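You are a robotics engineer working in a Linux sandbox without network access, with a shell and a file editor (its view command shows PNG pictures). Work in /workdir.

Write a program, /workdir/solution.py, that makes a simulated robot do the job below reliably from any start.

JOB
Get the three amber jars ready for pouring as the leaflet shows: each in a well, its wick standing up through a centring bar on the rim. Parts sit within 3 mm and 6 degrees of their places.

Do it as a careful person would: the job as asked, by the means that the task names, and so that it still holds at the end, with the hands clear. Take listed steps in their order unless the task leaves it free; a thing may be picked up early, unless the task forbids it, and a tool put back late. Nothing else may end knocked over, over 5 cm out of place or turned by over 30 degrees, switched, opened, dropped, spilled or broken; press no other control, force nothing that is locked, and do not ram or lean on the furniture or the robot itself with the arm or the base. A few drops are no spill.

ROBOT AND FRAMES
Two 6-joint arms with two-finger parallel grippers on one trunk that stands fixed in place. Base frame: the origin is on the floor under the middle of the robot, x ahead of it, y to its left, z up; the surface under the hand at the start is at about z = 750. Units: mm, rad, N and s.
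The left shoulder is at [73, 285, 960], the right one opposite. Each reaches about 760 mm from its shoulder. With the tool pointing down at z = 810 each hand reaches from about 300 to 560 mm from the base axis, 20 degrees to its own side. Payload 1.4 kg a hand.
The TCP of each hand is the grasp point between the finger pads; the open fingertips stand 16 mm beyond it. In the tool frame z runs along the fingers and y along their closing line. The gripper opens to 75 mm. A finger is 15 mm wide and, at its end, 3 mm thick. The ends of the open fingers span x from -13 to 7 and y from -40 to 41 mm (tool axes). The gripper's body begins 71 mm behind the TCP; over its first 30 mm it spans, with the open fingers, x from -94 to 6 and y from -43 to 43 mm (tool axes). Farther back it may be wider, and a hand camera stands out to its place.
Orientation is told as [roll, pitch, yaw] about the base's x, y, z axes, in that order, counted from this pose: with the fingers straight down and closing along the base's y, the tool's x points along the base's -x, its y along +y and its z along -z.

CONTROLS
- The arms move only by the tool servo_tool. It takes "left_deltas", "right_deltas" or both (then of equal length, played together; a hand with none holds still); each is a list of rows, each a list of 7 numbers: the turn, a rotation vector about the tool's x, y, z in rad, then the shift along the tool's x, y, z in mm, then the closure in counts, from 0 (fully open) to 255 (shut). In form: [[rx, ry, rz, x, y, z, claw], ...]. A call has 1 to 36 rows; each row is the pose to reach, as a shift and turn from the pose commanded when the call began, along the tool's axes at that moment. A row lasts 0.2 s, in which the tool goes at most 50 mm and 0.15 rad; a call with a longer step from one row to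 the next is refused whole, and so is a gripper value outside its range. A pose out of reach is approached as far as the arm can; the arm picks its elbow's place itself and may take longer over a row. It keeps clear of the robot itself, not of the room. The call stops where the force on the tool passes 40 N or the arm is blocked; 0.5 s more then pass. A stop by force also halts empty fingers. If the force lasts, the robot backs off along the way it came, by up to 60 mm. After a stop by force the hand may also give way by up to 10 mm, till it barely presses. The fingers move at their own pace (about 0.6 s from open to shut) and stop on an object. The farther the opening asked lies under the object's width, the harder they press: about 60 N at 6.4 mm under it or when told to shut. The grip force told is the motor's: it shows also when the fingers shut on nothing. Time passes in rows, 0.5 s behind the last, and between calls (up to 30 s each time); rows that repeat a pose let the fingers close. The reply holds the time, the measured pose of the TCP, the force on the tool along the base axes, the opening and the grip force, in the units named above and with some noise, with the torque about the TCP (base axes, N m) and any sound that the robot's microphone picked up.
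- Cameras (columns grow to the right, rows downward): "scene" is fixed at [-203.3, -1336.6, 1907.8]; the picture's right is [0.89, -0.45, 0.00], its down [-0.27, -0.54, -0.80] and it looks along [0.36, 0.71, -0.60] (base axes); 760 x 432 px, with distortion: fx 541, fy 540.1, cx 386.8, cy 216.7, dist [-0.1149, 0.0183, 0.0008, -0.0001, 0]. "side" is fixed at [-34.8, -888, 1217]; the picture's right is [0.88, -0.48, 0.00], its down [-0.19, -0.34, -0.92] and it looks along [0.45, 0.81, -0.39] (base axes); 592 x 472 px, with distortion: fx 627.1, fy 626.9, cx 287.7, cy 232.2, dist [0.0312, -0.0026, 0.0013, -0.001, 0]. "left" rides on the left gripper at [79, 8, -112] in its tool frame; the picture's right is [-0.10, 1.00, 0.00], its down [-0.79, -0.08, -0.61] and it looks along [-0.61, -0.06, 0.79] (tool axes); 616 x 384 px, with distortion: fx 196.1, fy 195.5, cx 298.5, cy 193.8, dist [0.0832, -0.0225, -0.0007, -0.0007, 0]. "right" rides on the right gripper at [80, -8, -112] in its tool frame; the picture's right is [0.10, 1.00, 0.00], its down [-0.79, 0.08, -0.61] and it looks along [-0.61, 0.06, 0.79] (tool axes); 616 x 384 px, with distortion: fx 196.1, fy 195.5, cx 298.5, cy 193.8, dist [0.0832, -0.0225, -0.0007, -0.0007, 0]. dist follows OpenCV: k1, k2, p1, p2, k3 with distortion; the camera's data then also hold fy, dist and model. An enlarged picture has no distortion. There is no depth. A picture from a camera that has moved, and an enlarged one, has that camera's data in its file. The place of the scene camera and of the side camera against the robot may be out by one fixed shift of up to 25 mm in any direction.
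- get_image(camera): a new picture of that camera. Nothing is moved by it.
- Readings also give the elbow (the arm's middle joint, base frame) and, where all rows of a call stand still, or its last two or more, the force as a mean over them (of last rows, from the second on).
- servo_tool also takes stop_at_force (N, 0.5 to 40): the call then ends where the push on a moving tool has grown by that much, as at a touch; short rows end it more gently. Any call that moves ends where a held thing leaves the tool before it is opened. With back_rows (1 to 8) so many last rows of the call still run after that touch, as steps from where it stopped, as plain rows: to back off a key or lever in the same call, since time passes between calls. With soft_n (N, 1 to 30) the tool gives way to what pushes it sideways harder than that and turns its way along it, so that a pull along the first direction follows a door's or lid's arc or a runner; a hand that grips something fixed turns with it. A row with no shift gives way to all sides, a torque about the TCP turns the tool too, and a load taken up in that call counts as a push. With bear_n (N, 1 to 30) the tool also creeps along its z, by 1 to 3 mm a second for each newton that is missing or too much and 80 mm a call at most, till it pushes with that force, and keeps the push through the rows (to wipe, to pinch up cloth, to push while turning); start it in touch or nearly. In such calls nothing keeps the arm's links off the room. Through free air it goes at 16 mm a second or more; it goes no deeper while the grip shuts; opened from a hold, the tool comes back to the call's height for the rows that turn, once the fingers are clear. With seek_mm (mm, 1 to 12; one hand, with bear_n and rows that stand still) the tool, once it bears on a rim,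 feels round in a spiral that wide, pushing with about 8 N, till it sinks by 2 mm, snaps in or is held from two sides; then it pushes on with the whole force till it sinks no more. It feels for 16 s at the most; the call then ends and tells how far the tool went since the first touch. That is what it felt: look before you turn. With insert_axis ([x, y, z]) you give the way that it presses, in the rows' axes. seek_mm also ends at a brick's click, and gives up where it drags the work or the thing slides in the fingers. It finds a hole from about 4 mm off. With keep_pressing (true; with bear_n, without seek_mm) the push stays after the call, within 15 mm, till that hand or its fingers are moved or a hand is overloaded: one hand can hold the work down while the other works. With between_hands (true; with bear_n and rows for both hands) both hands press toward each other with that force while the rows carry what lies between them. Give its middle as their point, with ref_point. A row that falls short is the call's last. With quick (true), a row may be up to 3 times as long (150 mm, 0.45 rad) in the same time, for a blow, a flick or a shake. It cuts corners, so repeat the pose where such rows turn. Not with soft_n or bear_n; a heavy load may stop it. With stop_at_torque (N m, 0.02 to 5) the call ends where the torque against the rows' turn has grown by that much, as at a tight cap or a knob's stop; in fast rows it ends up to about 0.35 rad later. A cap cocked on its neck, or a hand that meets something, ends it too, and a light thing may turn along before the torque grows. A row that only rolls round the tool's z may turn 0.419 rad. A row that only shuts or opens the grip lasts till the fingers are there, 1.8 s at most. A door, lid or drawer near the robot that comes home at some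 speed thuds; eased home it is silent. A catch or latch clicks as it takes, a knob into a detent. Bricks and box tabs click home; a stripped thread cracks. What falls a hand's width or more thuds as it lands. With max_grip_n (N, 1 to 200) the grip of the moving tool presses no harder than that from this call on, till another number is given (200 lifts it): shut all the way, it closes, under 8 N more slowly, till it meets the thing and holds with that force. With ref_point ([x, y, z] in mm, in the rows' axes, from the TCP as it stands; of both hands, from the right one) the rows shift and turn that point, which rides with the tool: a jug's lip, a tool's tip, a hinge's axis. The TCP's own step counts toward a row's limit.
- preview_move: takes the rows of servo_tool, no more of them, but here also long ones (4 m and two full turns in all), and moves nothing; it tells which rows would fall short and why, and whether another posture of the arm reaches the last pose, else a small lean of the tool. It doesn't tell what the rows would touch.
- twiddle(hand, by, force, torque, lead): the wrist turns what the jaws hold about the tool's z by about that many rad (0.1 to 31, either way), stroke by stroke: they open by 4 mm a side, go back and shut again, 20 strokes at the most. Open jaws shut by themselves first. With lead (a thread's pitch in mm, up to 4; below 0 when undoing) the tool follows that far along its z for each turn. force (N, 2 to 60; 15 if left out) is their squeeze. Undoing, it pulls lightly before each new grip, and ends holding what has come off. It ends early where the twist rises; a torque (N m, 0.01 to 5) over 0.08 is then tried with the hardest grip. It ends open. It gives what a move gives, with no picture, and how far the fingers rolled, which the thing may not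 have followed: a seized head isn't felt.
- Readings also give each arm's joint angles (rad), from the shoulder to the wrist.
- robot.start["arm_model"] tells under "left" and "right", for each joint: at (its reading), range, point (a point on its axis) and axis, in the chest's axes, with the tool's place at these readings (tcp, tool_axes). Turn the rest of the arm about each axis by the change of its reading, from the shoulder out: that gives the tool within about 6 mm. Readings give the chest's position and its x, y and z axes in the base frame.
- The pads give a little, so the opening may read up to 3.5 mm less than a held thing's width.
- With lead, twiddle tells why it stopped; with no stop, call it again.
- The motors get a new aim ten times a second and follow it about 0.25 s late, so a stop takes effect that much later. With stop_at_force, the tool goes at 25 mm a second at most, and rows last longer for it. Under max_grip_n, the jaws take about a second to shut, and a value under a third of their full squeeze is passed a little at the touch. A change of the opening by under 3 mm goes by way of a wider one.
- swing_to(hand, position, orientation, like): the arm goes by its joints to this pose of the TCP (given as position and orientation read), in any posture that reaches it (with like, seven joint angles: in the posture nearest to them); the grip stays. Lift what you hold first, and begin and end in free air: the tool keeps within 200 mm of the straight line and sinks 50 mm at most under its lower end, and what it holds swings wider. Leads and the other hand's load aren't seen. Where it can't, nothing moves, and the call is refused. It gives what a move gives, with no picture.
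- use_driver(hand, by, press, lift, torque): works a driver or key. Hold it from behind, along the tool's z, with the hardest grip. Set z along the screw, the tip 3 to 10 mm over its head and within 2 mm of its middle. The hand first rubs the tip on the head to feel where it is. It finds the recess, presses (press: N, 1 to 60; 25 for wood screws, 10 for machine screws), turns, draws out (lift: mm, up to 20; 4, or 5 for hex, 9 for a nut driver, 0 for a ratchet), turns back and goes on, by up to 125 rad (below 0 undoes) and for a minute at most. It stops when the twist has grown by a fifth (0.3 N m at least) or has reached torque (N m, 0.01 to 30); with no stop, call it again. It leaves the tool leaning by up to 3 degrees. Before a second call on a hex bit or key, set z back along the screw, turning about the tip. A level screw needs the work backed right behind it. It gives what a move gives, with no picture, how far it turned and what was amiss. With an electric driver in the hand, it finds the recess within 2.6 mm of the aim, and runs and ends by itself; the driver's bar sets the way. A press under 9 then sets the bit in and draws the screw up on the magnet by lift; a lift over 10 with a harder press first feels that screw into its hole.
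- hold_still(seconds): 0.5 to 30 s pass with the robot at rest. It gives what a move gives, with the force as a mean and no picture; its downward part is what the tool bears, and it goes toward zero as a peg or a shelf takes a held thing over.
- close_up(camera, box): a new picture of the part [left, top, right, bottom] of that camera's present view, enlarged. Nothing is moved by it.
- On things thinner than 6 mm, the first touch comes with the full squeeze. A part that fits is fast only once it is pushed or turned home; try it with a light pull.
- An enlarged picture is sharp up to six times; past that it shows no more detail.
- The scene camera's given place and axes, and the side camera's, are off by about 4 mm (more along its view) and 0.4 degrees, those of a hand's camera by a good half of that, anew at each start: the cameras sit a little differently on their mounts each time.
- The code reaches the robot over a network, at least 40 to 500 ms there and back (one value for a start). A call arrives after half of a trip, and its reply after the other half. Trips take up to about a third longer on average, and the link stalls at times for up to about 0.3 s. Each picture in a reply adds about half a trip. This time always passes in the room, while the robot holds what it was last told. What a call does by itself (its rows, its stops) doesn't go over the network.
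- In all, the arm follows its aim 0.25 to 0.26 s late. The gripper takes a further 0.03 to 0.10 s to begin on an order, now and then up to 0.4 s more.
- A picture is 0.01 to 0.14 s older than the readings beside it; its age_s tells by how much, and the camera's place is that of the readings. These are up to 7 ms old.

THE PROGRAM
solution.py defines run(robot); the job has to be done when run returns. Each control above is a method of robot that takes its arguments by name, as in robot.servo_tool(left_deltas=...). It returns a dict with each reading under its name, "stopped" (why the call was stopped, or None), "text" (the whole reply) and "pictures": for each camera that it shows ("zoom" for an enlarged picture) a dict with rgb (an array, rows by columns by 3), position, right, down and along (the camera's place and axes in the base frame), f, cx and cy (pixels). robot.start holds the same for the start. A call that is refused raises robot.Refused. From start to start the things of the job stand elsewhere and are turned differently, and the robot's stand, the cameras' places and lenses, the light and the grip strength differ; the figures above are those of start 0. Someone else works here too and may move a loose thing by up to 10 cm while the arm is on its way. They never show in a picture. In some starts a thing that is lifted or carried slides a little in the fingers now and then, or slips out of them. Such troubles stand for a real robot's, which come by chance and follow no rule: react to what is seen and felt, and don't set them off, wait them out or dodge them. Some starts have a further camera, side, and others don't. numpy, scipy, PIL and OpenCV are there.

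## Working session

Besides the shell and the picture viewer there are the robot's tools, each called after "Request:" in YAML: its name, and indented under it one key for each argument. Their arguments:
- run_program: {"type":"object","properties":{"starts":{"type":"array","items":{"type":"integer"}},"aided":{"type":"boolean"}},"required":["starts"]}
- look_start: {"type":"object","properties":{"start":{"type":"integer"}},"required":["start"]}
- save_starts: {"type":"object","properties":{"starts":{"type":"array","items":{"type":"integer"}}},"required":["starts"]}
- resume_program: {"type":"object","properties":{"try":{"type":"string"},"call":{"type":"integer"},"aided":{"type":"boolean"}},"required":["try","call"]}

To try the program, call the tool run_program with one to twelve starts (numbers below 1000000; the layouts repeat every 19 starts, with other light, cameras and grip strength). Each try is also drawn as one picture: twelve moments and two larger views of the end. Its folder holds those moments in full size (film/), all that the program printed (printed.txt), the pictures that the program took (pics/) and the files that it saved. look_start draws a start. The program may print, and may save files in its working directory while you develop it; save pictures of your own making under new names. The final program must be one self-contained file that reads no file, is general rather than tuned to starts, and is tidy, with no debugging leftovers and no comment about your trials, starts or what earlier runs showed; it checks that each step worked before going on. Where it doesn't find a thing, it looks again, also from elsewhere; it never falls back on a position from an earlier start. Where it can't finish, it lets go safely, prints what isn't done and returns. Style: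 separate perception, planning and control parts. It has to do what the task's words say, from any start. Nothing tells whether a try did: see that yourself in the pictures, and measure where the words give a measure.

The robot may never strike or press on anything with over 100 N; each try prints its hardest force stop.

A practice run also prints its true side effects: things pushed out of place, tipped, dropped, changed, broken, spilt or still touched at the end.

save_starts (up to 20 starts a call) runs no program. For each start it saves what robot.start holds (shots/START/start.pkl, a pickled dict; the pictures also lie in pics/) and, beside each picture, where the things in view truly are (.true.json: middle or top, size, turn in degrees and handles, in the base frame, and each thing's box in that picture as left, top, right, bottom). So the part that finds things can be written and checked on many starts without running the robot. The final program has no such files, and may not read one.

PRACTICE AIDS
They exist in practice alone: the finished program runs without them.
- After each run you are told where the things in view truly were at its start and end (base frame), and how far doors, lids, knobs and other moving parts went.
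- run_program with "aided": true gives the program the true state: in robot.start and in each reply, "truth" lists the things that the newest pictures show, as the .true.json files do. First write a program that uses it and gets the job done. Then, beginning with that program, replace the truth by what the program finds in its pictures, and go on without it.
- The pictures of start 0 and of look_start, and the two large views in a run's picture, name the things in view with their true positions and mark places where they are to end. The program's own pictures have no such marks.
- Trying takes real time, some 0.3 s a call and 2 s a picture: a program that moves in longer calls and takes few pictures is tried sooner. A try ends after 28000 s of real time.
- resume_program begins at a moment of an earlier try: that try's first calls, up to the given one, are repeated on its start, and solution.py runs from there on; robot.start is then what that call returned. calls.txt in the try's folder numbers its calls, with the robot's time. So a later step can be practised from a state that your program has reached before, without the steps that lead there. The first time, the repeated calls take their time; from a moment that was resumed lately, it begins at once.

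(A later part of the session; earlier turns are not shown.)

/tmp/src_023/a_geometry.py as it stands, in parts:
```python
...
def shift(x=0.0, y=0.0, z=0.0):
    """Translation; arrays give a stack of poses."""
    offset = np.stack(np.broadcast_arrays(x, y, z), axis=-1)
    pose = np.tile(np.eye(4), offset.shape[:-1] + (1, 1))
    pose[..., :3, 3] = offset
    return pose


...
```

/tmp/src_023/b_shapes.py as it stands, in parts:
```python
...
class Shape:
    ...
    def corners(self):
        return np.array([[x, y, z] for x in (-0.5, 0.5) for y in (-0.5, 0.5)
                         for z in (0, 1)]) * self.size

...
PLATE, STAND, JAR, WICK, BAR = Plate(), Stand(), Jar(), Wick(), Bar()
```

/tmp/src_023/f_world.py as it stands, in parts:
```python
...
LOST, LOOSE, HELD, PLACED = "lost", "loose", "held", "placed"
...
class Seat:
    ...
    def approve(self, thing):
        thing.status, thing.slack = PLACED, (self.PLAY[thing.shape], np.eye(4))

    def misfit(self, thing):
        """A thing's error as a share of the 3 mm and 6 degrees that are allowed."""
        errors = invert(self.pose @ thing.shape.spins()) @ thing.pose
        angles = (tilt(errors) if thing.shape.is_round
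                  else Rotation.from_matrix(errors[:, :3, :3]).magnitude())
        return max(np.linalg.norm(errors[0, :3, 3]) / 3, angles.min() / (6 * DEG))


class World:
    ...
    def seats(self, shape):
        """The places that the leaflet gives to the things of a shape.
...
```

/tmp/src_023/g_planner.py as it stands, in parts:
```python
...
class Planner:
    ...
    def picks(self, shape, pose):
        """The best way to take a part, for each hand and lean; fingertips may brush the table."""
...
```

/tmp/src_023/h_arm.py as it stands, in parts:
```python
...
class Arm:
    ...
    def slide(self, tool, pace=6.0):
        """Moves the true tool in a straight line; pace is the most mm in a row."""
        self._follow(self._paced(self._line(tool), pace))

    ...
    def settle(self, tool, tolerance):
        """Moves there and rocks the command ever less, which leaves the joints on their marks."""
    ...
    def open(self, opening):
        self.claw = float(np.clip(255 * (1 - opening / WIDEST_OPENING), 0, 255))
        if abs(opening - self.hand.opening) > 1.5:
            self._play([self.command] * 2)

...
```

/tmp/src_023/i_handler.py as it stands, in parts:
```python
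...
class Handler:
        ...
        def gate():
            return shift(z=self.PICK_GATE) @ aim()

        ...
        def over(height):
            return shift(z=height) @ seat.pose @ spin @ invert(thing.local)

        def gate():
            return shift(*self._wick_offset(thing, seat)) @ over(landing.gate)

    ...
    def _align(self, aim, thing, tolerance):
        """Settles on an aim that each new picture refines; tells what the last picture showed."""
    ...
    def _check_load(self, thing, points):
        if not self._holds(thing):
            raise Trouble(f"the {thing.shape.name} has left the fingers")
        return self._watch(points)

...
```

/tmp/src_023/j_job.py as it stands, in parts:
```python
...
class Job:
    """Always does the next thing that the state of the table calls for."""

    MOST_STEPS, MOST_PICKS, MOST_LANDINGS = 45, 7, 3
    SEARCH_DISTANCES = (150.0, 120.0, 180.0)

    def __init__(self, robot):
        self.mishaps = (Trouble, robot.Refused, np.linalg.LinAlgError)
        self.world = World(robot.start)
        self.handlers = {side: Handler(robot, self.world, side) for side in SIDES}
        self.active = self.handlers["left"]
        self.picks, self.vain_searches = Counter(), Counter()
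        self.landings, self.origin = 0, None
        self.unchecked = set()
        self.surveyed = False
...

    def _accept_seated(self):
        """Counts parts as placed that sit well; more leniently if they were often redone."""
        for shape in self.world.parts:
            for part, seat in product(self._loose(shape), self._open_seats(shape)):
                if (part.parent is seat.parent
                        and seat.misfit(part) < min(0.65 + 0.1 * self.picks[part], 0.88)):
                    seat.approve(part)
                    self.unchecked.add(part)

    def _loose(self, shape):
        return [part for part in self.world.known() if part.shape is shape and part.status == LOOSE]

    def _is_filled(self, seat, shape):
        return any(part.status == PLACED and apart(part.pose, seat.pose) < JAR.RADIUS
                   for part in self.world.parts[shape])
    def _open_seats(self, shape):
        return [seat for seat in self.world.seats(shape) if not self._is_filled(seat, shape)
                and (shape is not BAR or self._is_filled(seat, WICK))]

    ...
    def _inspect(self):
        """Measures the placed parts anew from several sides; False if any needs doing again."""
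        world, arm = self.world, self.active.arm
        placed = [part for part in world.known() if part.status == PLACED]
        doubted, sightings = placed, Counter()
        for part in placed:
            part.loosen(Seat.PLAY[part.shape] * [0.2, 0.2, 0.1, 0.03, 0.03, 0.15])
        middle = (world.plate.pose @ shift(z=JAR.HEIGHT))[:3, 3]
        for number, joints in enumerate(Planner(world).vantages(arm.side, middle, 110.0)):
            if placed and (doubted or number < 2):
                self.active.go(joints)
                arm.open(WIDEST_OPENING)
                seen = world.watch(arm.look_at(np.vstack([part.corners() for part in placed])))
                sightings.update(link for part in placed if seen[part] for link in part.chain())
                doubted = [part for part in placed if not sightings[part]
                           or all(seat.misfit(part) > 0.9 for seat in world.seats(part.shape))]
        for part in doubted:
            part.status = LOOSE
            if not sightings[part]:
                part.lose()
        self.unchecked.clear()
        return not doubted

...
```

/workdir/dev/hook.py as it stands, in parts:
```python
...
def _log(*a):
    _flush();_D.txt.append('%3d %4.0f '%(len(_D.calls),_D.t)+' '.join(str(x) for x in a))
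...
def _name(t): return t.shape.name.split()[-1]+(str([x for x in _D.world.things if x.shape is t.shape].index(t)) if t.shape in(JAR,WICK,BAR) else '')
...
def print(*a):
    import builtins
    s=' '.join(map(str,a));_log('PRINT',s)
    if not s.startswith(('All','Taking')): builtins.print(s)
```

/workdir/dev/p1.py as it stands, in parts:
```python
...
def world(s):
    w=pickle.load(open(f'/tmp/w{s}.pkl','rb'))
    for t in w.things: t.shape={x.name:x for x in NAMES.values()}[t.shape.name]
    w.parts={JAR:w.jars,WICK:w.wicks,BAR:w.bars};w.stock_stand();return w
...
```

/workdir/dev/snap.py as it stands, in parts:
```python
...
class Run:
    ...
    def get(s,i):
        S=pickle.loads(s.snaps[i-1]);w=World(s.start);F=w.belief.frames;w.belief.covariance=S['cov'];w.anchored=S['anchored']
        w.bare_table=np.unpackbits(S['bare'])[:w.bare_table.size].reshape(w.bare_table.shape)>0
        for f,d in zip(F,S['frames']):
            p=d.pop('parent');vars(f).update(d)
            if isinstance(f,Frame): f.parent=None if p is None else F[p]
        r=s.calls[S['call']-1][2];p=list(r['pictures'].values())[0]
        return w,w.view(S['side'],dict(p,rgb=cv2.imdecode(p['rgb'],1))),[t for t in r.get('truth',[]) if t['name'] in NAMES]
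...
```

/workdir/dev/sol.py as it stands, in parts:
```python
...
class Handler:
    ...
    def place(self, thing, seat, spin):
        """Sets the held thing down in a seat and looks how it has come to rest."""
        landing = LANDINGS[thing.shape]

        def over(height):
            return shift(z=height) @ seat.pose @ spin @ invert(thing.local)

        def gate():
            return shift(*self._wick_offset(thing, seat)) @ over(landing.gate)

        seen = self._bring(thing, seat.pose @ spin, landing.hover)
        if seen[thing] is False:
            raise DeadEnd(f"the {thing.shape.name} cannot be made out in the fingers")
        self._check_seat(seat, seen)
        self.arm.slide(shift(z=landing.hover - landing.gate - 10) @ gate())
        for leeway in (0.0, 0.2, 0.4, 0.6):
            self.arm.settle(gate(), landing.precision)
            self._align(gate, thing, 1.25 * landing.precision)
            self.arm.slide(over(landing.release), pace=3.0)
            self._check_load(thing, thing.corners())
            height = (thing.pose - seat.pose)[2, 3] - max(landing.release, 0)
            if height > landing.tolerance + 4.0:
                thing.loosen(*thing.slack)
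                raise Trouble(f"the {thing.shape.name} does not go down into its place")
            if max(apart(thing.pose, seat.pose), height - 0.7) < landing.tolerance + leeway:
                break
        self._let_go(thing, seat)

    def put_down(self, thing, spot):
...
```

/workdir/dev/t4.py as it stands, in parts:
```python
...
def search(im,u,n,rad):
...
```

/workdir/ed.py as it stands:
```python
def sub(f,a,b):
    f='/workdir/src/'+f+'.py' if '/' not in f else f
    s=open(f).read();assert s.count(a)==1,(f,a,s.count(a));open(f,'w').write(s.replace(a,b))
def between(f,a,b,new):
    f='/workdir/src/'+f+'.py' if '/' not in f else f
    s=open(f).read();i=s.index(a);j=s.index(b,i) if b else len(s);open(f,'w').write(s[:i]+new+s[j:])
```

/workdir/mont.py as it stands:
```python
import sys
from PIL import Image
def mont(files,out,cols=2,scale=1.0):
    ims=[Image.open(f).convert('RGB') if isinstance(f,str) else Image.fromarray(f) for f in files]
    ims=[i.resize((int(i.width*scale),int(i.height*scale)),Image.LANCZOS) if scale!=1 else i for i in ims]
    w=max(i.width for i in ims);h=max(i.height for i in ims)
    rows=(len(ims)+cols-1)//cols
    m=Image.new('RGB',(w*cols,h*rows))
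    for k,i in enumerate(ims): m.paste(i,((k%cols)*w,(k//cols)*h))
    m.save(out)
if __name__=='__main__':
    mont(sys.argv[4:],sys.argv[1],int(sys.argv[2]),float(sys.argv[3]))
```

```bash
cd /workdir; sed -n '180,207p' runs/023_start89/log.txt | cut -c1-230; echo; sed -n '282,290p' runs/023_start89/log.txt | cut -c1-230; cat dev/hook.py
```

```text
208  505 PLACE wick2 on jar0 (-0.3,-0.4,7.0)
211         pic82 f196 plate:100e2~2.6
212         pic83 f442 plate:100e1 jar0:89e6 wick2:100~1.9
213  517     slide (-3.2,0.4,-10.1) miss (1.4,-1.0,1.2) q [-3  0 -5  3 -1 -1]
216  534     settle (-1.4,1.0,-59.2) miss (0.6,0.2,1.1) q [-1  1 -6  5 -2  1]
217         pic84 f557 plate:100e1~1.3 jar0:93 jar1:94e1 wick2:100e3
218  536     slide (-0.8,0.8,-6.7) miss (1.8,0.9,2.5) q [-1  0 -8  1  0  1]
219         pic85 f557 plate:100e1 jar0:90 jar1:94e1 wick2:100e2
222  553     settle (-2.1,-0.5,4.3) miss (0.7,0.6,1.5) q [-1 -3  1 -4 -3  0]
223         pic86 f557 plate:100e1 jar0:93 jar1:100e1 wick2:100e3
224  555     slide (-0.4,-0.6,-7.9) miss (1.0,0.5,1.8) q [-1 -1 -5  2  0  0]
225         pic87 f557 plate:100e1 jar0:90 jar1:100e1 wick2:100e2
228  572     settle (-0.7,-0.8,5.0) miss (0.7,0.1,0.5) q [ 0  2 -6  4  1  0]
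229         pic88 f557 plate:100e1 jar0:93 jar1:93e1 wick2:100e3
230  574     slide (-0.7,0.1,-7.1) miss (2.3,0.1,0.7) q [ -3   6 -13   5   0   0]
231         pic89 f557 plate:100e1 jar0:90 jar1:100e1 wick2:100e2
233  585     settle (-1.6,-0.6,6.0) miss (0.2,-0.3,0.5) q [-1  0 -2  2  0 -2]
234         pic90 f557 plate:100e1 jar0:91 jar1:100e1 wick2:100e3
235  587     slide (-0.4,0.7,-6.9) miss (1.5,0.3,1.8) q [ -2   5 -16  12  -1   2]
236         pic91 f557 plate:100e1 jar0:90 jar1:100e1 wick2:100e2
238  593     lift 50 went (2.5,0.7,54.5)
239         pic92 f557 plate:100e2 jar0:93 jar1:100e1 wick2:100e5~2.2
239  593   PLACED wick2 0.72 (1.9,-1.0,-0.1,0.1,0.1,0.0) 
239  593 JOB _inspect []
242         pic93 f414 plate:100e6~2.0 jar0:92e6 jar1:83/83/83 jar2:86/85/84 wick0:97 wick1:98 wick2:100e3
244         pic94 f376 plate:100e5~1.4 jar0:90 jar1:77/76/76 jar2:88e5 wick0:91 wick1:98e5 wick2:100e4
244  602 JOB _inspect -> True jar0:0.4 jar1:0.4 jar2:0.4 bar0:106.8 bar1:119.9 bar2:90.7 wick0:0.2 wick1:0.3 wick2:0.8
244  602 PICK bar0 right (332.9,-425.0,750.1) tilt 0 cost 0.8 lean 15 q [-0.4  0.4  2.3  0.2  1.6 -0.1] open 44 

325  799   PLACED bar1 0.30 (-0.2,-0.9,-0.2,0.0,-0.0,-0.3) 
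325  799 JOB _inspect []
328         pic127 f416 plate:100e6 jar0:78/78/78e4 jar1:78/77/78e5 jar2:85/85/86e6 bar0:100 bar1:95 bar2:97 wick0:96e2 wick1:100e3
330         pic128 f375 plate:100e5~1.6 jar0:81/81/83e4 jar1?:55/57/60e5 jar2:100e2 bar0:99 bar1:97 bar2:96 wick0:100e3 wick1:97e3 wick2:100e2
332         pic129 f514 plate:100e6~2.1 jar0:84/84/84e5 jar1:81/81/81e5 jar2:92e5 bar0:94 bar1:92 bar2:100 wick0:96e2 wick1:100e2 wick2:100e2
332  815 JOB _inspect -> True jar0:0.3 jar1:0.4 jar2:0.4 bar0:0.3 bar1:0.3 bar2:0.3 wick0:0.2 wick1:0.4 wick2:0.9
332  815 JOB _finish []
333  822 PRINT All jars are in place.
333  822 PRINT All wicks are in place.
# ---- debugging hooks (development only) ----
import pickle,traceback,os,time
np.set_printoptions(suppress=True,linewidth=200,precision=1)
_N={'amber votive jar':JAR,'cooling plate':PLATE,'teal centring bar':BAR,'wick stand':STAND,'waxed votive wick':WICK}
class _D: snaps=[];wall={};txt=[];calls=[];truth=[];t=0;npic=0;im=None;world=None;fits=[];out='.';line=''
def _log(*a):
    _flush();_D.txt.append('%3d %4.0f '%(len(_D.calls),_D.t)+' '.join(str(x) for x in a))
def _flush():
    if _D.line: _D.txt.append('%3d       '%len(_D.calls)+_D.line);_D.line=''
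    if _D.im is not None: cv2.imwrite(_D.out+'/ov%03d.jpg'%_D.npic,_D.im[...,::-1],[1,92]);_D.im=None
def _v(a): return '('+','.join('%.1f'%x for x in a)+')'
class _Rec:
    def __init__(s,r): s.r=r;s.start=r.start;s.Refused=r.Refused
    def __getattr__(s,n):
        def f(**k):
            _flush()
            t0=time.time()
            try: r=getattr(s.r,n)(**k);_D.wall[n]=round(_D.wall.get(n,0)+time.time()-t0,1)
            except s.Refused as e: _D.calls.append((n,k,str(e)));_log('REFUSED',n,e);raise
            q=dict(r)
            if q.get('pictures'): q['pictures']={c:dict(p,rgb=cv2.imencode('.png',np.asarray(p['rgb']))[1]) for c,p in q['pictures'].items()};_D.truth=r.get('truth',[])
            _D.calls.append((n,k,q));_D.t=r.get('t',_D.t)
            ex=[l for l in r['text'].split('\n') if not l.startswith(('t:','left_','right_','chest','left joints','right joints','taken','stops so far','stopped in')) and 'times; it has' not in l]
            if ex or r['stopped']: _log('REPLY',n,r['stopped'],ex)
            return r
        return f
def _name(t): return t.shape.name.split()[-1]+(str([x for x in _D.world.things if x.shape is t.shape].index(t)) if t.shape in(JAR,WICK,BAR) else '')
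def _truth(t):
    c=t.corners().mean(0);T=[u for u in _D.truth if _N.get(u['name']) is t.shape and 'centre' in u]
    if not T: return ''
    u=min(T,key=lambda u:np.linalg.norm(c-u['centre']));return 'est%s true%s tilt %s z%s yaw %s'%(_v(c),u['centre'],u.get('tilt'),u.get('foot_top_z'),u.get('yaw'))
def _snap(w,side):
    F=w.belief.frames
    return pickle.dumps(dict(call=len(_D.calls),side=side,cov=w.belief.covariance,bare=np.packbits(w.bare_table),anchored=w.anchored,frames=[dict({k:v for k,v in vars(f).items() if k not in('belief','parent','shape','camera','kinematics')},parent=F.index(f.parent) if getattr(f,'parent',None) else None) for f in F]))
def _wrap(cls,name):
    def deco(g):
        f=getattr(cls,name);setattr(cls,name,lambda *a,**k:g(f,*a,**k))
    return deco
@_wrap(World,'view')
def _(f,w,side,p):
    _D.snaps.append(_snap(w,side));v=f(w,side,p);_flush();_D.world=w;_D.npic+=1;_D.im=np.clip(v.rgb,0,255).astype(np.uint8);_D.line='  pic%d f%d'%(_D.npic,v.focal);return v
@_wrap(EdgeFitter,'fit')
def _(f,s):
    r=f(s);_D.fits.append((s,r));return r
@_wrap(World,'track')
def _(f,w,v,t):
    _D.fits=[];h=w.hands[v.camera];before=invert(h.pose)@t.pose;r=f(w,v,t);F=[(s,x) for s,x in _D.fits if x]
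    if F:
        s,x=max(F,key=lambda a:a[1].support);d=np.linalg.norm((invert(h.pose)@t.pose-before)[:3,3])
        _D.line+=' %s%s:%s'%(_name(t),{True:'',False:'!',None:'?'}[r],'/'.join('%d'%(100*x.support) for _,x in F)+('e%d'%(10*x.exposure) if x.exposure<.7 else ''))+('~%.1f'%d if d>1 else '')
        if _D.im is not None:
            for u in s._contour(x.step)[1]: cv2.circle(_D.im,(round(u[0]),round(u[1])),0,{True:(255,0,255),False:(255,0,0),None:(255,255,0)}[r],-1)
    return r
@_wrap(Arm,'lift')
def _(f,a,z,*x,**k):
    p=a.hand.links_at(a.hand.joints)[2];f(a,z,*x,**k);_log('    lift',round(z),'went',_v((a.hand.pose-p)[:3,3]))
for _n in('settle','slide'):
    @_wrap(Arm,_n)
    def _(f,a,tool,*x,_n=_n,**k):
        d0=(tool-a.hand.pose)[:3,3];f(a,tool,*x,**k);_log('   ',_n,_v(d0),'miss',_v((a.hand.pose-tool)[:3,3]),'q',(1e3*(a.hand.joints-a.hand.joints_for(tool))).round().astype(int))
@_wrap(Arm,'shut')
def _(f,a,*x): f(a,*x);_log('    shut',a.hand.opening)
@_wrap(Handler,'pick')
def _(f,h,t,p):
    _log('PICK',_name(t),h.side,_v(t.pose[:3,3]),'tilt %.0f'%(tilt(t.pose)/DEG),'cost %.1f lean %.0f'%(p.cost,180-tilt(p.grasp)/DEG),'q',h.hand.joints_for(t.pose@p.grasp),'open %.0f'%p.hold.opening,'TIP' if p.hold.pad is FINGERTIP else '')
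    r=f(h,t,p);_log('  held',_v(to_step(p.grasp@t.local)[:3]),_truth(t));return r
@_wrap(Handler,'place')
def _(f,h,t,seat,*a):
    par,loc=seat.parent,seat.local;_log('PLACE',_name(t),'on',_name(par) if par else 'table',_v(loc[:3,3]));r=f(h,t,seat,*a)
    _log('  PLACED',_name(t),'%.2f'%seat.misfit(t),_v(to_step(invert(loc)@t.local)*[1,1,1,57,57,57]),_truth(t));return r
@_wrap(Handler,'put_down')
def _(f,h,t,spot): _log('PUT',_name(t),_v(spot[:3,3]));f(h,t,spot);_log('  PUT DOWN',_truth(t))
@_wrap(Handler,'examine')
def _(f,h,t,spot,P): _log('EXAMINE',_name(t),h.side,_v(spot),len(P));f(h,t,spot,P);_log('  EXAMINED',t.status,'tilt %.0f'%(tilt(t.pose)/DEG),_truth(t))
@_wrap(World,'_weigh')
def _(f,w,shape,pose,shots):
    s,p=f(w,shape,pose,shots);_D.fits=[]
    if s>.68: _D.line+=' w%d@%d'%(100*s,tilt(p)/DEG)
    return s,p
for _n in('_inspect','_finish'):
    @_wrap(Job,_n)
    def _(f,j,_n=_n):
        _log('JOB',_n,[_name(t) for t in j.world.things if t.status==LOST]);r=f(j);_log('JOB',_n,'->',r,' '.join('%s:%.1f'%(_name(t),min(s.misfit(t) for s in j.world.seats(t.shape))) for t in j.world.things[2:] if _n=='_inspect' and j.world.seats(t.shape)));return r
@_wrap(Trouble,'__init__')
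def _(f,e,*a): f(e,*a);_log('TROUBLE',*a)
_run=run
def run(robot):
    t0=time.process_time()
    try: _run(_Rec(robot))
    except BaseException: _log('CRASH',traceback.format_exc());print(traceback.format_exc()[-600:])
    finally:
        _log('END cpu %.0f pictures %d'%(time.process_time()-t0,_D.npic),_D.wall);open(_D.out+'/log.txt','w').write('\n'.join(_D.txt)+'\n')
        if _D.out=='.': pickle.dump((robot.start,_D.calls,_D.snaps),open('log.pkl','wb'))
def print(*a):
    import builtins
    s=' '.join(map(str,a));_log('PRINT',s)
    if not s.startswith(('All','Taking')): builtins.print(s)
```

```bash
cd /workdir; cat > dev/lm.py <<'E'
import re,glob,sys,numpy as np
np.set_printoptions(precision=2,suppress=True,linewidth=160)
S={'wick':[],'bar':[],'jar':[]}
for b in sys.argv[1:]:
  for d in sorted(glob.glob('/workdir/runs/%s_*'%b)):
    cur=None;prev=''
    for l in open(d+'/log.txt'):
        m=re.search(r' PLACE (\w+?)\d',l)
        if m: cur=[];S[m[1]].append((d[-7:],cur));prev=''
        if 'PLACED' in l or 'TROUBLE' in l: cur=None
        m=re.search(r'(slide|settle) \((.*?)\) miss \((.*?)\) q \[(.*)\]',l)
        if m and cur is not None:
            v=np.array(m[3].split(','),float)
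            if m[1]=='slide' and prev=='settle': cur.append((v,last,np.array(m[4].split(),float)))
            prev=m[1];last=v
for k,L in S.items():
    f=np.array([c[0][0] for _,c in L if c]);g=np.array([c[0][1] for _,c in L if c]);q=np.array([c[0][2] for _,c in L if c])
    print(k,len(f),'first miss',f.mean(0),f.std(0),'settle',g.mean(0),g.std(0),'q',q.mean(0),q.std(0))
    P=np.array([(c[i][0],c[i+1][0]) for _,c in L for i in range(len(c)-1)])
    if len(P)>3:
        print(' pairs',len(P),'prev',P[:,0].mean(0),'next',P[:,1].mean(0),'slope',(P[:,0]*P[:,1]).sum(0)/(P[:,0]**2).sum(0))
        for gain in (0,.3,.5,.7): print('  gain',gain,np.sqrt(((P[:,1]-gain*P[:,0])**2).mean(0)))
    if k=='wick':
        for d,c in L:
            if len(c)>2: print(' ',d,*[x[0] for x in c])
E
python dev/lm.py 021 022 023; grep -h "PICK wick.*,7[6-9][0-9]\.[0-9])" runs/01[3-9]_*/log.txt runs/02*/log.txt | cut -c1-140 | head -20; grep -l "PICK wick.*,7[6-9][0-9]\.[0-9])" runs/*/log.txt
```

```text
wick 117 first miss [0.12 0.12 0.18] [0.72 0.64 0.77] settle [0.09 0.01 0.21] [0.45 0.46 1.21] q [ 0.05 -0.44  0.55 -1.29  0.33  0.48] [1.4  2.59 4.49 4.17 1.84 1.45]
 pairs 52 prev [0.4  0.09 0.58] next [0.24 0.05 0.38] slope [0.49 0.07 0.53]
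  gain 0 [0.97 0.68 1.08]
  gain 0.3 [0.81 0.7  0.92]
  gain 0.5 [0.78 0.75 0.88]
  gain 0.7 [0.82 0.83 0.9 ]
  start62 [0.5 0.  0.7] [-1.6 -0.5 -1. ] [-1.1 -0.2 -1.2]
  start73 [ 1.1  0.1 -0. ] [ 0.6 -0.1  0.2] [0.1 0.1 0.5]
  start73 [ 1.3 -0.2  2.2] [ 1.5 -0.8  2.3] [ 0.3  0.3 -0.3]
  start73 [-1.3  0.6 -1.8] [ 0.9 -0.9  1.7] [-1.1  0.6 -1.8]
  start77 [1.2 1.3 0.5] [0.6 0.5 0. ] [0.7 0.5 0.6]
  start79 [-0.9 -0.2  1.7] [-0.4  0.8  2.6] [-0.4  1.5  1.4]
  start82 [2.2 0.6 2. ] [1.6 0.2 1.1] [ 1.2  0.8 -0. ]
  start87 [0.7 1.1 1.6] [2.6 1.4 1.7] [0.3 0.6 1.4]
  start88 [-0.5  0.1 -0.7] [-0.  -1.3 -0.8] [0.5 0.2 0.4]
  start89 [1.3 0.7 2.1] [1.9 0.5 1.9] [ 0.8 -0.   1.4]
  start89 [ 1.9 -0.3  1.9] [1.8 0.5 2.3] [1.3 0.5 1.7]
  start89 [1.8 0.9 2.5] [1.  0.5 1.8] [2.3 0.1 0.7] [1.5 0.3 1.8]
  start90 [0.9 0.8 0.3] [-0.  -1.1 -0.2] [0.1 1.  0.1]
  start91 [ 0.8 -0.2  0.1] [-0.6 -1.4 -0.3] [0.9 0.8 0.2] [ 0.1 -0.1  0.1]
  start92 [1.3 0.5 0.4] [ 0.9 -0.6  0.7] [ 0.5 -0.2  0.4]
  start95 [ 0.3 -0.8 -0.7] [-1.3 -0.4 -0.7] [-1.4 -0.9  0.6] [-0.1 -0.6 -0.9]
bar 111 first miss [0.34 0.12 0.39] [1.14 1.14 2.18] settle [-0.04 -0.04  0.05] [0.56 0.55 1.27] q [ 0.14 -0.49  0.14 -2.07  0.56  0.78] [1.46 3.63 5.55 6.93 2.39 2.03]
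 pairs 12 prev [ 1.03 -0.15  0.8 ] next [ 0.73 -0.18  0.53] slope [0.56 0.24 0.4 ]
  gain 0 [1.06 0.75 1.28]
  gain 0.3 [0.83 0.73 1.11]
  gain 0.5 [0.76 0.75 1.11]
  gain 0.7 [0.78 0.81 1.21]
jar 108 first miss [ 1.15 -0.42  2.39] [0.59 0.97 0.52] settle [0.14 0.06 0.51] [0.61 0.54 1.28] q [-0.01 -4.01 -1.31 -1.51 -0.18  0.37] [1.31 2.15 4.58 4.49 1.85 1.63]
260  666 PICK wick0 left (568.3,88.2,769.4) tilt 0 cost 1.0 lean 30 q [0.4 0.8 1.3 0.5 1.6 0.1] open 30 
335  818 PICK wick2 left (469.5,38.8,769.2) tilt 1 cost 1.0 lean 10 q [0.6 0.9 1.1 0.9 1.6 0.1] open 30 
161  422 PICK wick2 right (508.3,-348.7,760.0) tilt 96 cost 8.4 lean 65 q [-0.5  1.1  1.2  0.9  1.   1. ] open 16 TIP
189  438 PICK wick1 right (458.7,-140.8,769.3) tilt 0 cost 2.5 lean 65 q [ 0.3  0.3  2.6 -0.9  1.4 -0.1] open 30 
141  340 PICK wick1 right (364.4,-52.1,769.3) tilt 5 cost 1.1 lean 5 q [0.7 0.5 1.7 0.8 1.6 0. ] open 30 
163  386 PICK wick2 right (465.0,38.2,769.3) tilt 4 cost 1.4 lean 45 q [ 0.7  0.6  1.8 -0.1  1.5 -0. ] open 30 
184  476 PICK wick2 right (467.4,39.2,769.3) tilt 0 cost 1.1 lean 30 q [0.7 0.9 1.2 0.7 1.6 0. ] open 30 
195  460 PICK wick1 right (533.1,-270.5,760.0) tilt 96 cost 14.5 lean 60 q [0.3 1.1 1.  1.2 2.2 1.8] open 16 TIP
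217  527 PICK wick1 left (394.7,-28.9,760.1) tilt 96 cost 8.5 lean 65 q [ 1.2  1.2  1.   1.1  2.1 -1.2] open 16 TIP
254  621 PICK wick1 left (472.3,-58.7,769.2) tilt 0 cost 1.5 lean 45 q [ 0.7  0.6  1.7 -0.1  1.6  0. ] open 30 
214  590 PICK wick0 left (560.6,90.9,769.7) tilt 0 cost 2.2 lean 65 q [ 0.4  0.7  2.  -0.6  1.6  0. ] open 30 
269  750 PICK wick0 left (568.9,87.8,769.0) tilt 0 cost 1.1 lean 30 q [0.4 0.9 1.1 0.6 1.6 0. ] open 30 
192  489 PICK wick2 right (466.5,38.5,769.3) tilt 0 cost 1.1 lean 30 q [0.7 0.8 1.2 0.6 1.6 0. ] open 30 
114  262 PICK wick0 right (462.7,-141.0,769.0) tilt 0 cost 1.0 lean 25 q [0.4 0.5 1.8 0.4 1.6 0.1] open 30 
runs/012_start20/log.txt
runs/012_start35/log.txt
runs/016_start12/log.txt
runs/017_start51/log.txt
runs/017_start60/log.txt
runs/021_start62/log.txt
runs/021_start64/log.txt
runs/021_start66/log.txt
runs/021_start68/log.txt
runs/021_start70/log.txt
runs/021_start73/log.txt
runs/023_start87/log.txt
runs/023_start94/log.txt
```

```bash
cd /workdir; for k in jar wick bar; do echo $k; grep -h "PLACED $k" runs/02[123]_*/log.txt | awk '{print $5}' | sort -n | tail -22 | tr '\n' ' '; echo; done; grep -n -B8 -A12 "pic42 " runs/023_start96/log.txt | cut -c1-200; for s in 87 94; do grep -E "(PICK|PLACED) wick" runs/023_start$s/log.txt | cut -c1-100; done
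```

```text
jar
0.52 0.53 0.54 0.54 0.54 0.54 0.55 0.57 0.58 0.59 0.60 0.60 0.62 0.62 0.63 0.63 0.63 0.64 0.67 0.67 0.70 0.74 
wick
0.45 0.46 0.46 0.47 0.47 0.48 0.48 0.52 0.52 0.61 0.62 0.62 0.62 0.63 0.66 0.68 0.72 0.74 0.85 0.90 0.99 1.22 
bar
0.37 0.37 0.37 0.39 0.40 0.40 0.41 0.42 0.42 0.42 0.42 0.42 0.43 0.43 0.44 0.45 0.48 0.51 0.52 0.58 0.60 1.00 
82- 98  221     slide (0.5,1.6,-3.4) miss (1.5,-1.8,3.2) q [ 2 -3 -4 -1 -1  0]
83- 99  227     settle (-1.5,1.8,-3.2) miss (1.1,-1.0,2.6) q [ 2 -4  0 -4  1  0]
84-100  229     shut 51.0
85-101  232     lift 22 went (1.3,-0.2,24.5)
86-102         pic40 f550 jar1:81/83/83
87-102  232   held (-2.1,0.3,-2.4) 
88-102  232 PLACE jar1 on plate (88.0,0.0,12.0)
89-105         pic41 f196 plate:96e2~2.9 stand:95e6 bar0:87/90/91
90:106         pic42 f467 plate:78/78/78e2 stand:93e5 jar1?:52/52/51 jar2:97e2 bar0:84/83/83 wick0:85/85/85e5 wick1:100e5
91-107         pic43 f341 jar1?:54/49/54
92-108  247     slide (-1.5,-2.4,-8.3) miss (1.6,-0.4,2.7) q [-1 -3 -2 -3  4  4]
93-110  258     settle (-1.6,0.4,-8.7) miss (0.7,0.4,-0.3) q [-1  0  1 -3  1  0]
94-111         pic44 f554 plate:73/73/73e2~1.1 stand:91e4 jar1?:49/50/50 jar2:88e2 bar0:89e5 wick1:98e4
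95-112  262     slide (-1.1,-1.2,-19.9) miss (1.5,-1.3,4.0) q [ 0 -2 -9  4 -1  1]
96-113         pic45 f554 plate:90e2 stand:91e4 jar1?:40/32/47e5 jar2:96e2 bar0:100e5 wick1:100e3
97-115  268     lift 50 went (1.3,-0.8,53.5)
98-116         pic46 f506 plate:98e2 stand:94e5 jar1:76/77/77~1.6 jar2:100e2 bar0:79/84/86e6 wick1:100e1 wick2:100e1
99-116  268   PLACED jar1 0.59 (0.9,1.5,0.2,0.0,-0.1,-0.0) 
100-118  280 PICK wick0 right (458.4,-310.1,756.1) tilt 0 cost 0.7 lean 20 q [-0.   0.4  1.9  0.4  1.5 -0. ] open 30 
101-121         pic47 f196 plate:100e6~8.7 stand:100 bar0:87/100~1.7 bar2:79/83/86
102-122         pic48 f557 plate:100e1 stand:94 bar0:77/77/77 wick0:100e5 wick1:96e5 wick2:100e1
 93  211 PICK wick0 right (509.9,-274.8,755.9) tilt 0 cost 0.7 lean 25 q [ 0.1  0.7  1.6  0.6  1.6 -
122  292   PLACED wick0 0.15 (-0.4,0.1,-0.0,0.0,-0.1,0.0) 
122  292 PICK wick1 right (569.2,-275.7,755.9) tilt 0 cost 0.8 lean 25 q [ 0.1  0.9  1.2  0.7  1.6 -
153  380   PLACED wick1 0.30 (-0.9,-0.0,-0.0,0.0,-0.1,0.0) 
153  380 PICK wick2 right (629.0,-278.8,755.8) tilt 0 cost 1.0 lean 35 q [ 0.   1.   1.   0.6  1.5 -
192  489   PLACED wick2 0.74 (1.4,-1.7,0.1,0.1,0.1,0.0) 
192  489 PICK wick2 right (466.5,38.5,769.3) tilt 0 cost 1.1 lean 30 q [0.7 0.8 1.2 0.6 1.6 0. ] ope
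213  530   PLACED wick2 0.07 (0.0,0.2,0.0,0.0,-0.0,0.0) 
 90  208 PICK wick0 right (458.9,-233.0,756.1) tilt 0 cost 0.7 lean 20 q [0.2 0.5 1.8 0.5 1.6 0. ] o
114  262   PLACED wick0 1.22 (1.6,-3.3,-0.1,-0.0,0.0,0.0) 
114  262 PICK wick0 right (462.7,-141.0,769.0) tilt 0 cost 1.0 lean 25 q [0.4 0.5 1.8 0.4 1.6 0.1] o
135  300   PLACED wick0 0.12 (0.3,0.1,0.0,-0.0,0.0,0.0) 
135  300 PICK wick1 right (518.4,-232.1,756.0) tilt 0 cost 0.7 lean 25 q [0.2 0.6 1.6 0.4 1.6 0. ] o
158  352   PLACED wick1 0.37 (1.0,-0.5,-0.0,-0.0,0.1,0.0) 
158  352 PICK wick2 right (577.7,-230.9,755.4) tilt 0 cost 0.8 lean 30 q [ 0.1  0.8  1.4  0.4  1.6 -
186  428   PLACED wick2 0.07 (0.2,0.1,0.0,-0.1,0.1,0.0) 
```

```bash
cd /workdir; python mont.py /tmp/m.png 2 1.0 runs/023_start96/ov0{40,42,43,44,45,46}.jpg
```

```text
(no output)
```

View /tmp/m.png

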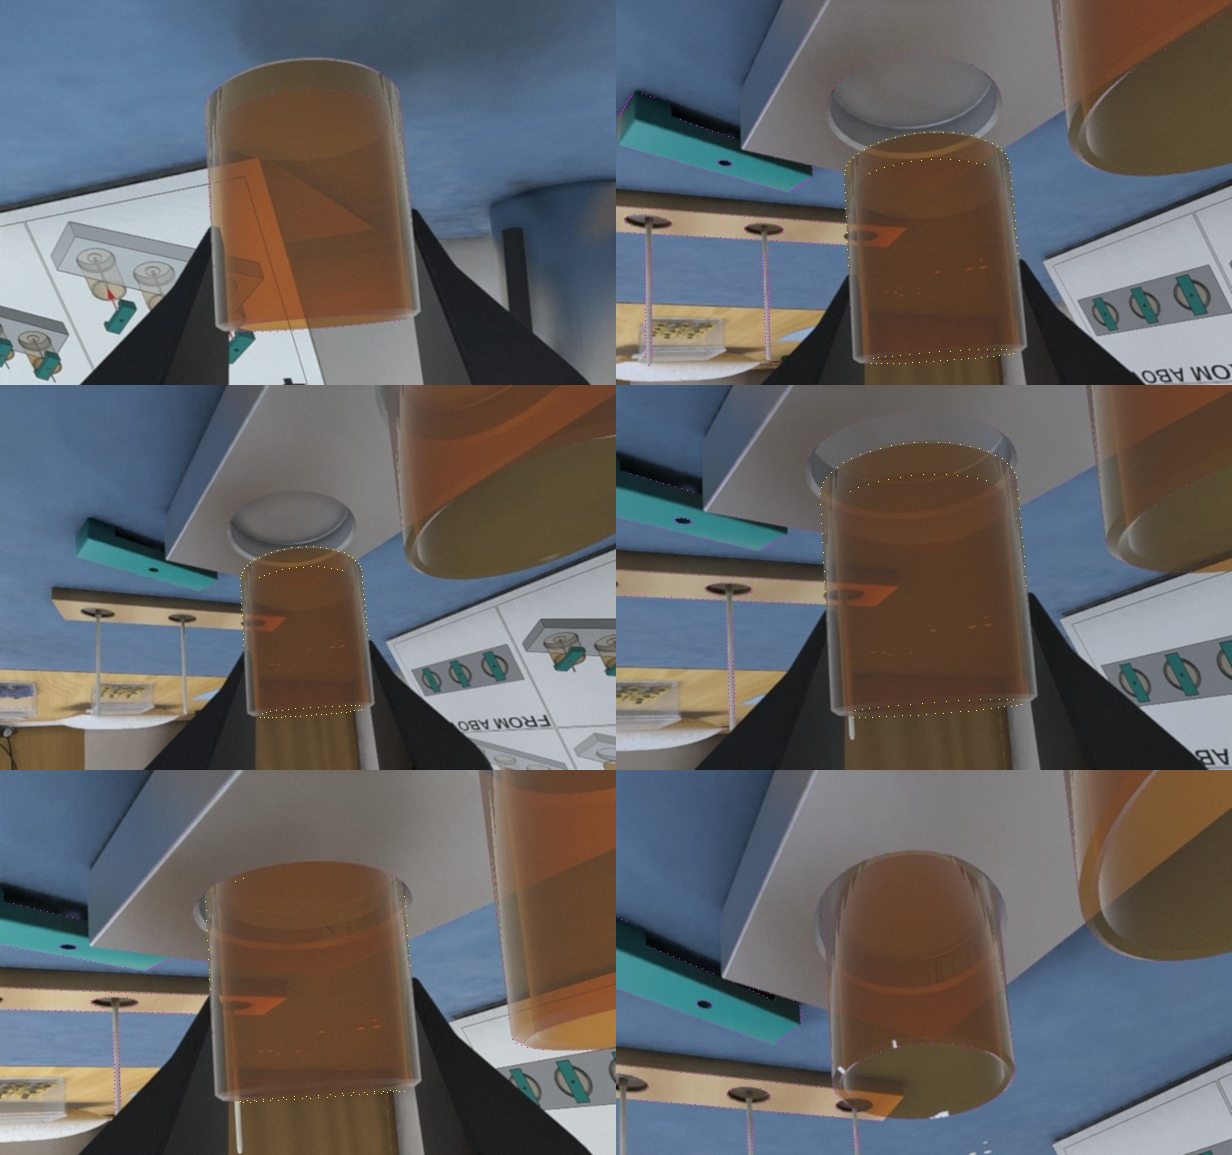

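```bash
cd /workdir; grep -B14 "PLACED wick0 1.22" runs/023_start94/log.txt | cut -c1-170; grep -B8 "PLACED wick2 0.74" runs/023_start87/log.txt | cut -c1-170; grep -n "IN_MOUTH\|^GRIPS" -A1 src/g_planner.py | head -30
```

```text
101  238     lift 22 went (0.2,0.4,23.3)
102  239     shut 1.6
103         pic42 f555 plate:100e2 stand:93e6 jar0:100e4 bar0:98e5 wick0:80/98~5.9 wick1:96e2
103  239   held (2.8,0.6,-4.9) 
103  239 PLACE wick0 on jar0 (-0.2,-0.5,7.0)
105         pic43 f196 plate:99~2.0 stand:100 bar0:100e2
106         pic44 f510 plate:100e3 stand:100e5 jar0:91 jar1:100e2 jar2:98 wick0:98~2.0 wick1:98e5 wick2:95e5
107  247     slide (-1.4,0.2,-6.8) miss (-0.1,-0.5,1.3) q [-2 -3 -1  3 -3  0]
108  254     settle (0.1,0.5,-59.3) miss (-0.1,-0.0,-0.7) q [ 0  4 -4  4 -1 -3]
109         pic45 f552 plate:100e3 stand:100e3 jar0:93 jar2:97e6 wick0:100e3
110  256     slide (-0.3,0.3,-6.5) miss (0.5,-0.2,1.0) q [-1  2 -8  8  1  1]
111         pic46 f552 plate:100e3 stand:96e3 jar0:93 jar2:97e5 wick0:100e3
113  262     lift 50 went (0.8,-0.3,51.9)
114         pic47 f557 plate:100e4 stand:100e4 jar0:87/89/88 jar1:100e1 jar2:96 wick0:100e6~3.7 wick1:100e3 wick2:100e3
114  262   PLACED wick0 1.22 (1.6,-3.3,-0.1,-0.0,0.0,0.0) 
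182  462     slide (-0.8,0.4,-5.3) miss (2.6,1.4,1.7) q [-1  3 -8 -3 -2 -1]
183         pic74 f557 plate:100e1 jar0:82/89/91 jar1:100e1 wick2:100e2
186  480     settle (-2.6,-1.2,5.0) miss (0.9,-0.1,-1.1) q [-1  3  0 -5  0 -1]
187         pic75 f557 plate:100e1 jar0:87/88/86 jar1:100e1 wick2:100e2
188  482     slide (-0.6,-0.2,-5.5) miss (0.3,0.6,1.4) q [ 1 -5  5 -8  0  1]
189         pic76 f557 plate:100e1 jar0:86/91/89 jar1:100e1 wick2:100e1
191  489     lift 50 went (1.0,0.7,53.6)
192         pic77 f558 plate:100e1 jar0:94 jar1:100e1 wick2:100e5~2.2
192  489   PLACED wick2 0.74 (1.4,-1.7,0.1,0.1,0.1,0.0) 
10:GRIPS = {JAR: Grip(41.0, 52.0, 75.0, 35.0),
11-         WICK: Grip(70.0, 2.5, 30.0, 60.0),
--
18:WIDEST_OPENING, IN_MOUTH = 75.0, 28.0
19-IMPOSSIBLE = 1000.0
--
142:            return [Hold(point, PAD, IN_MOUTH, 0.0)]
143-        return [Hold(point @ turn("z", skew), PAD, opening + 25 * abs(skew), 2.5 * abs(skew))
```

```bash
cd /workdir; cat > /tmp/e.py <<'E'
from ed import *
sub('i_handler','''        for leeway in (0.0, 0.2, 0.4, 0.6):
            self.arm.settle(gate(), landing.precision)
            self._align(gate, thing, 1.25 * landing.precision)
            self.arm.slide(over(landing.release), pace=3.0)
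            self._check_load(thing, thing.corners())
''','''        trim = np.zeros(2)
        for leeway in (0.0, 0.2, 0.4, 0.6):
            self.arm.settle(gate(), landing.precision)
            self._align(gate, thing, 1.25 * landing.precision)
            self.arm.slide(shift(*trim) @ over(landing.release), pace=3.0)
            self._check_load(thing, thing.corners())
''')
sub('i_handler','''landing.tolerance + leeway:
                break
''','''landing.tolerance + leeway:
                break
            trim += 0.5 * np.clip((seat.pose - thing.pose)[:2, 3], -2.0, 2.0)
''')
sub('j_job','''    SEARCH_DISTANCES = (150.0, 120.0, 180.0)
''','''    SEARCH_DISTANCES = (150.0, 120.0, 180.0)
    GOOD_FIT = {JAR: 0.65, WICK: 0.45, BAR: 0.55}
''')
between('j_job','    def _accept_seated(self):','    def _loose(','''    def _accept_seated(self):
        """Counts parts as placed that sit well."""
        for shape in self.world.parts:
            for part, seat in product(self._loose(shape), self._open_seats(shape)):
                if part.parent is seat.parent and self._sits_well(part, seat):
                    seat.approve(part)
                    self.unchecked.add(part)

    def _sits_well(self, part, seat, margin=0.0):
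        """The more often a part has been redone, the more of the tolerance it may use up."""
        allowed = min(self.GOOD_FIT[part.shape] + 0.1 * self.picks[part], 0.85)
        return seat.misfit(part) < min(allowed + margin, 0.92)

''')
sub('j_job','''                doubted = [part for part in placed if not sightings[part]
                           or all(seat.misfit(part) > 0.9 for seat in world.seats(part.shape))]
''','''                doubted = [part for part in placed if not sightings[part] or not any(
                    self._sits_well(part, seat, 0.15) for seat in world.seats(part.shape))]
''')
E
PYTHONPATH=. python /tmp/e.py; cat ed.py; sed -n '/def _accept_seated/,/def _is_filled/p' src/j_job.py; cat dev/fault.py; cat build.py
```

```text
def sub(f,a,b):
    f='/workdir/src/'+f+'.py' if '/' not in f else f
    s=open(f).read();assert s.count(a)==1,(f,a,s.count(a));open(f,'w').write(s.replace(a,b))
def between(f,a,b,new):
    f='/workdir/src/'+f+'.py' if '/' not in f else f
    s=open(f).read();i=s.index(a);j=s.index(b,i) if b else len(s);open(f,'w').write(s[:i]+new+s[j:])
    def _accept_seated(self):
        """Counts parts as placed that sit well."""
        for shape in self.world.parts:
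            for part, seat in product(self._loose(shape), self._open_seats(shape)):
                if part.parent is seat.parent and self._sits_well(part, seat):
                    seat.approve(part)
                    self.unchecked.add(part)

    def _sits_well(self, part, seat, margin=0.0):
        """The more often a part has been redone, the more of the tolerance it may use up."""
        allowed = min(self.GOOD_FIT[part.shape] + 0.1 * self.picks[part], 0.85)
        return seat.misfit(part) < min(allowed + margin, 0.92)

    def _loose(self, shape):
        return [part for part in self.world.known() if part.shape is shape and part.status == LOOSE]

    def _is_filled(self, seat, shape):
# development only: opens the fingers during some carries, to practise the recovery
_travel=Arm.travel;_F={}
def _faulty(a,wp):
    if not _F:
        rng=_F['rng']=np.random.default_rng(int(np.sum(a.robot.start['pictures']['left']['rgb'])))
        _F['left']={s:rng.integers(3) for s in _KINDS}
    part=a.load
    if not part or part.shape not in _KINDS: return _travel(a,wp)
    _F['left'][part.shape]-=1
    if _F['left'][part.shape]!=-1: return _travel(a,wp)
    c=np.array([a.hand.joints,*wp]);fine=np.vstack([*np.linspace(c[:-1],c[1:],6,False,axis=1),c[-1:]]);P=a._paced(fine,14.)
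    n=max(3,int(len(P)*min(1,_F['rng'].uniform(.1,1.05))));P=P[:n]
    if n>30: a._follow(P[:n-25]);P=P[n-25:]
    P=[p-a._sag(p) for p in P];st=list(map(to_step,invert(a.forward(a.command))@a.forward(P)));claw=255*(1-(GRIPS[part.shape].width+8)/75)
    rows=[[*s[3:].tolist(),*s[:3].tolist(),255 if i<len(st)-2 else claw] for i,s in enumerate(st)];a.claw=claw
    try: a._take_in(a.robot.servo_tool(**{a.side+'_deltas':rows}),P[-1])
    except Trouble: pass
    a.robot.get_image(camera='scene');_log('DROPPED',_name(part),_truth(part));a.command,a.command_known=a.hand.joints,False
    raise DeadEnd('test drop')
Arm.travel=_faulty;_KINDS=(JAR,WICK,BAR)
import glob,sys
parts=[open(f).read().strip('\n') for f in sorted(glob.glob('/workdir/src/*.py'))]
s='\n\n\n'.join(parts)+'\n'
open('/workdir/dev/sol.py','w').write(s)
extra=''.join('\n\n'+open('/workdir/dev/'+a+'.py').read() for a in sys.argv[1:])
open('/workdir/solution.py','w').write(s+extra)
```

```bash
cd /workdir; cat > dev/redo.py <<'E'
# development only: calls one finished part misplaced, to practise redoing it
_R={}
_sw=Job._sits_well
def _picky(j,part,seat,margin=0.0):
    w=j.world
    if not _R and margin and all(b.status==PLACED for b in w.bars):
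        rng=np.random.default_rng(int(np.sum(j.active.arm.robot.start['pictures']['left']['rgb'])))
        p=[w.wicks,w.wicks,w.wicks,w.bars][rng.integers(4)][rng.integers(3)];_R[p]=j.picks[p];_log('DROPPED (called misplaced)',_name(p))
    return _sw(j,part,seat,margin) and _R.get(part)!=j.picks[part]
Job._sits_well=_picky
E
python build.py hook redo; cd dev; python smoke.py 015_start40 | tail -4
```

```text
All jars are in place.
All wicks are in place.
All centring bars are in place.
t 407.79999999999995
```

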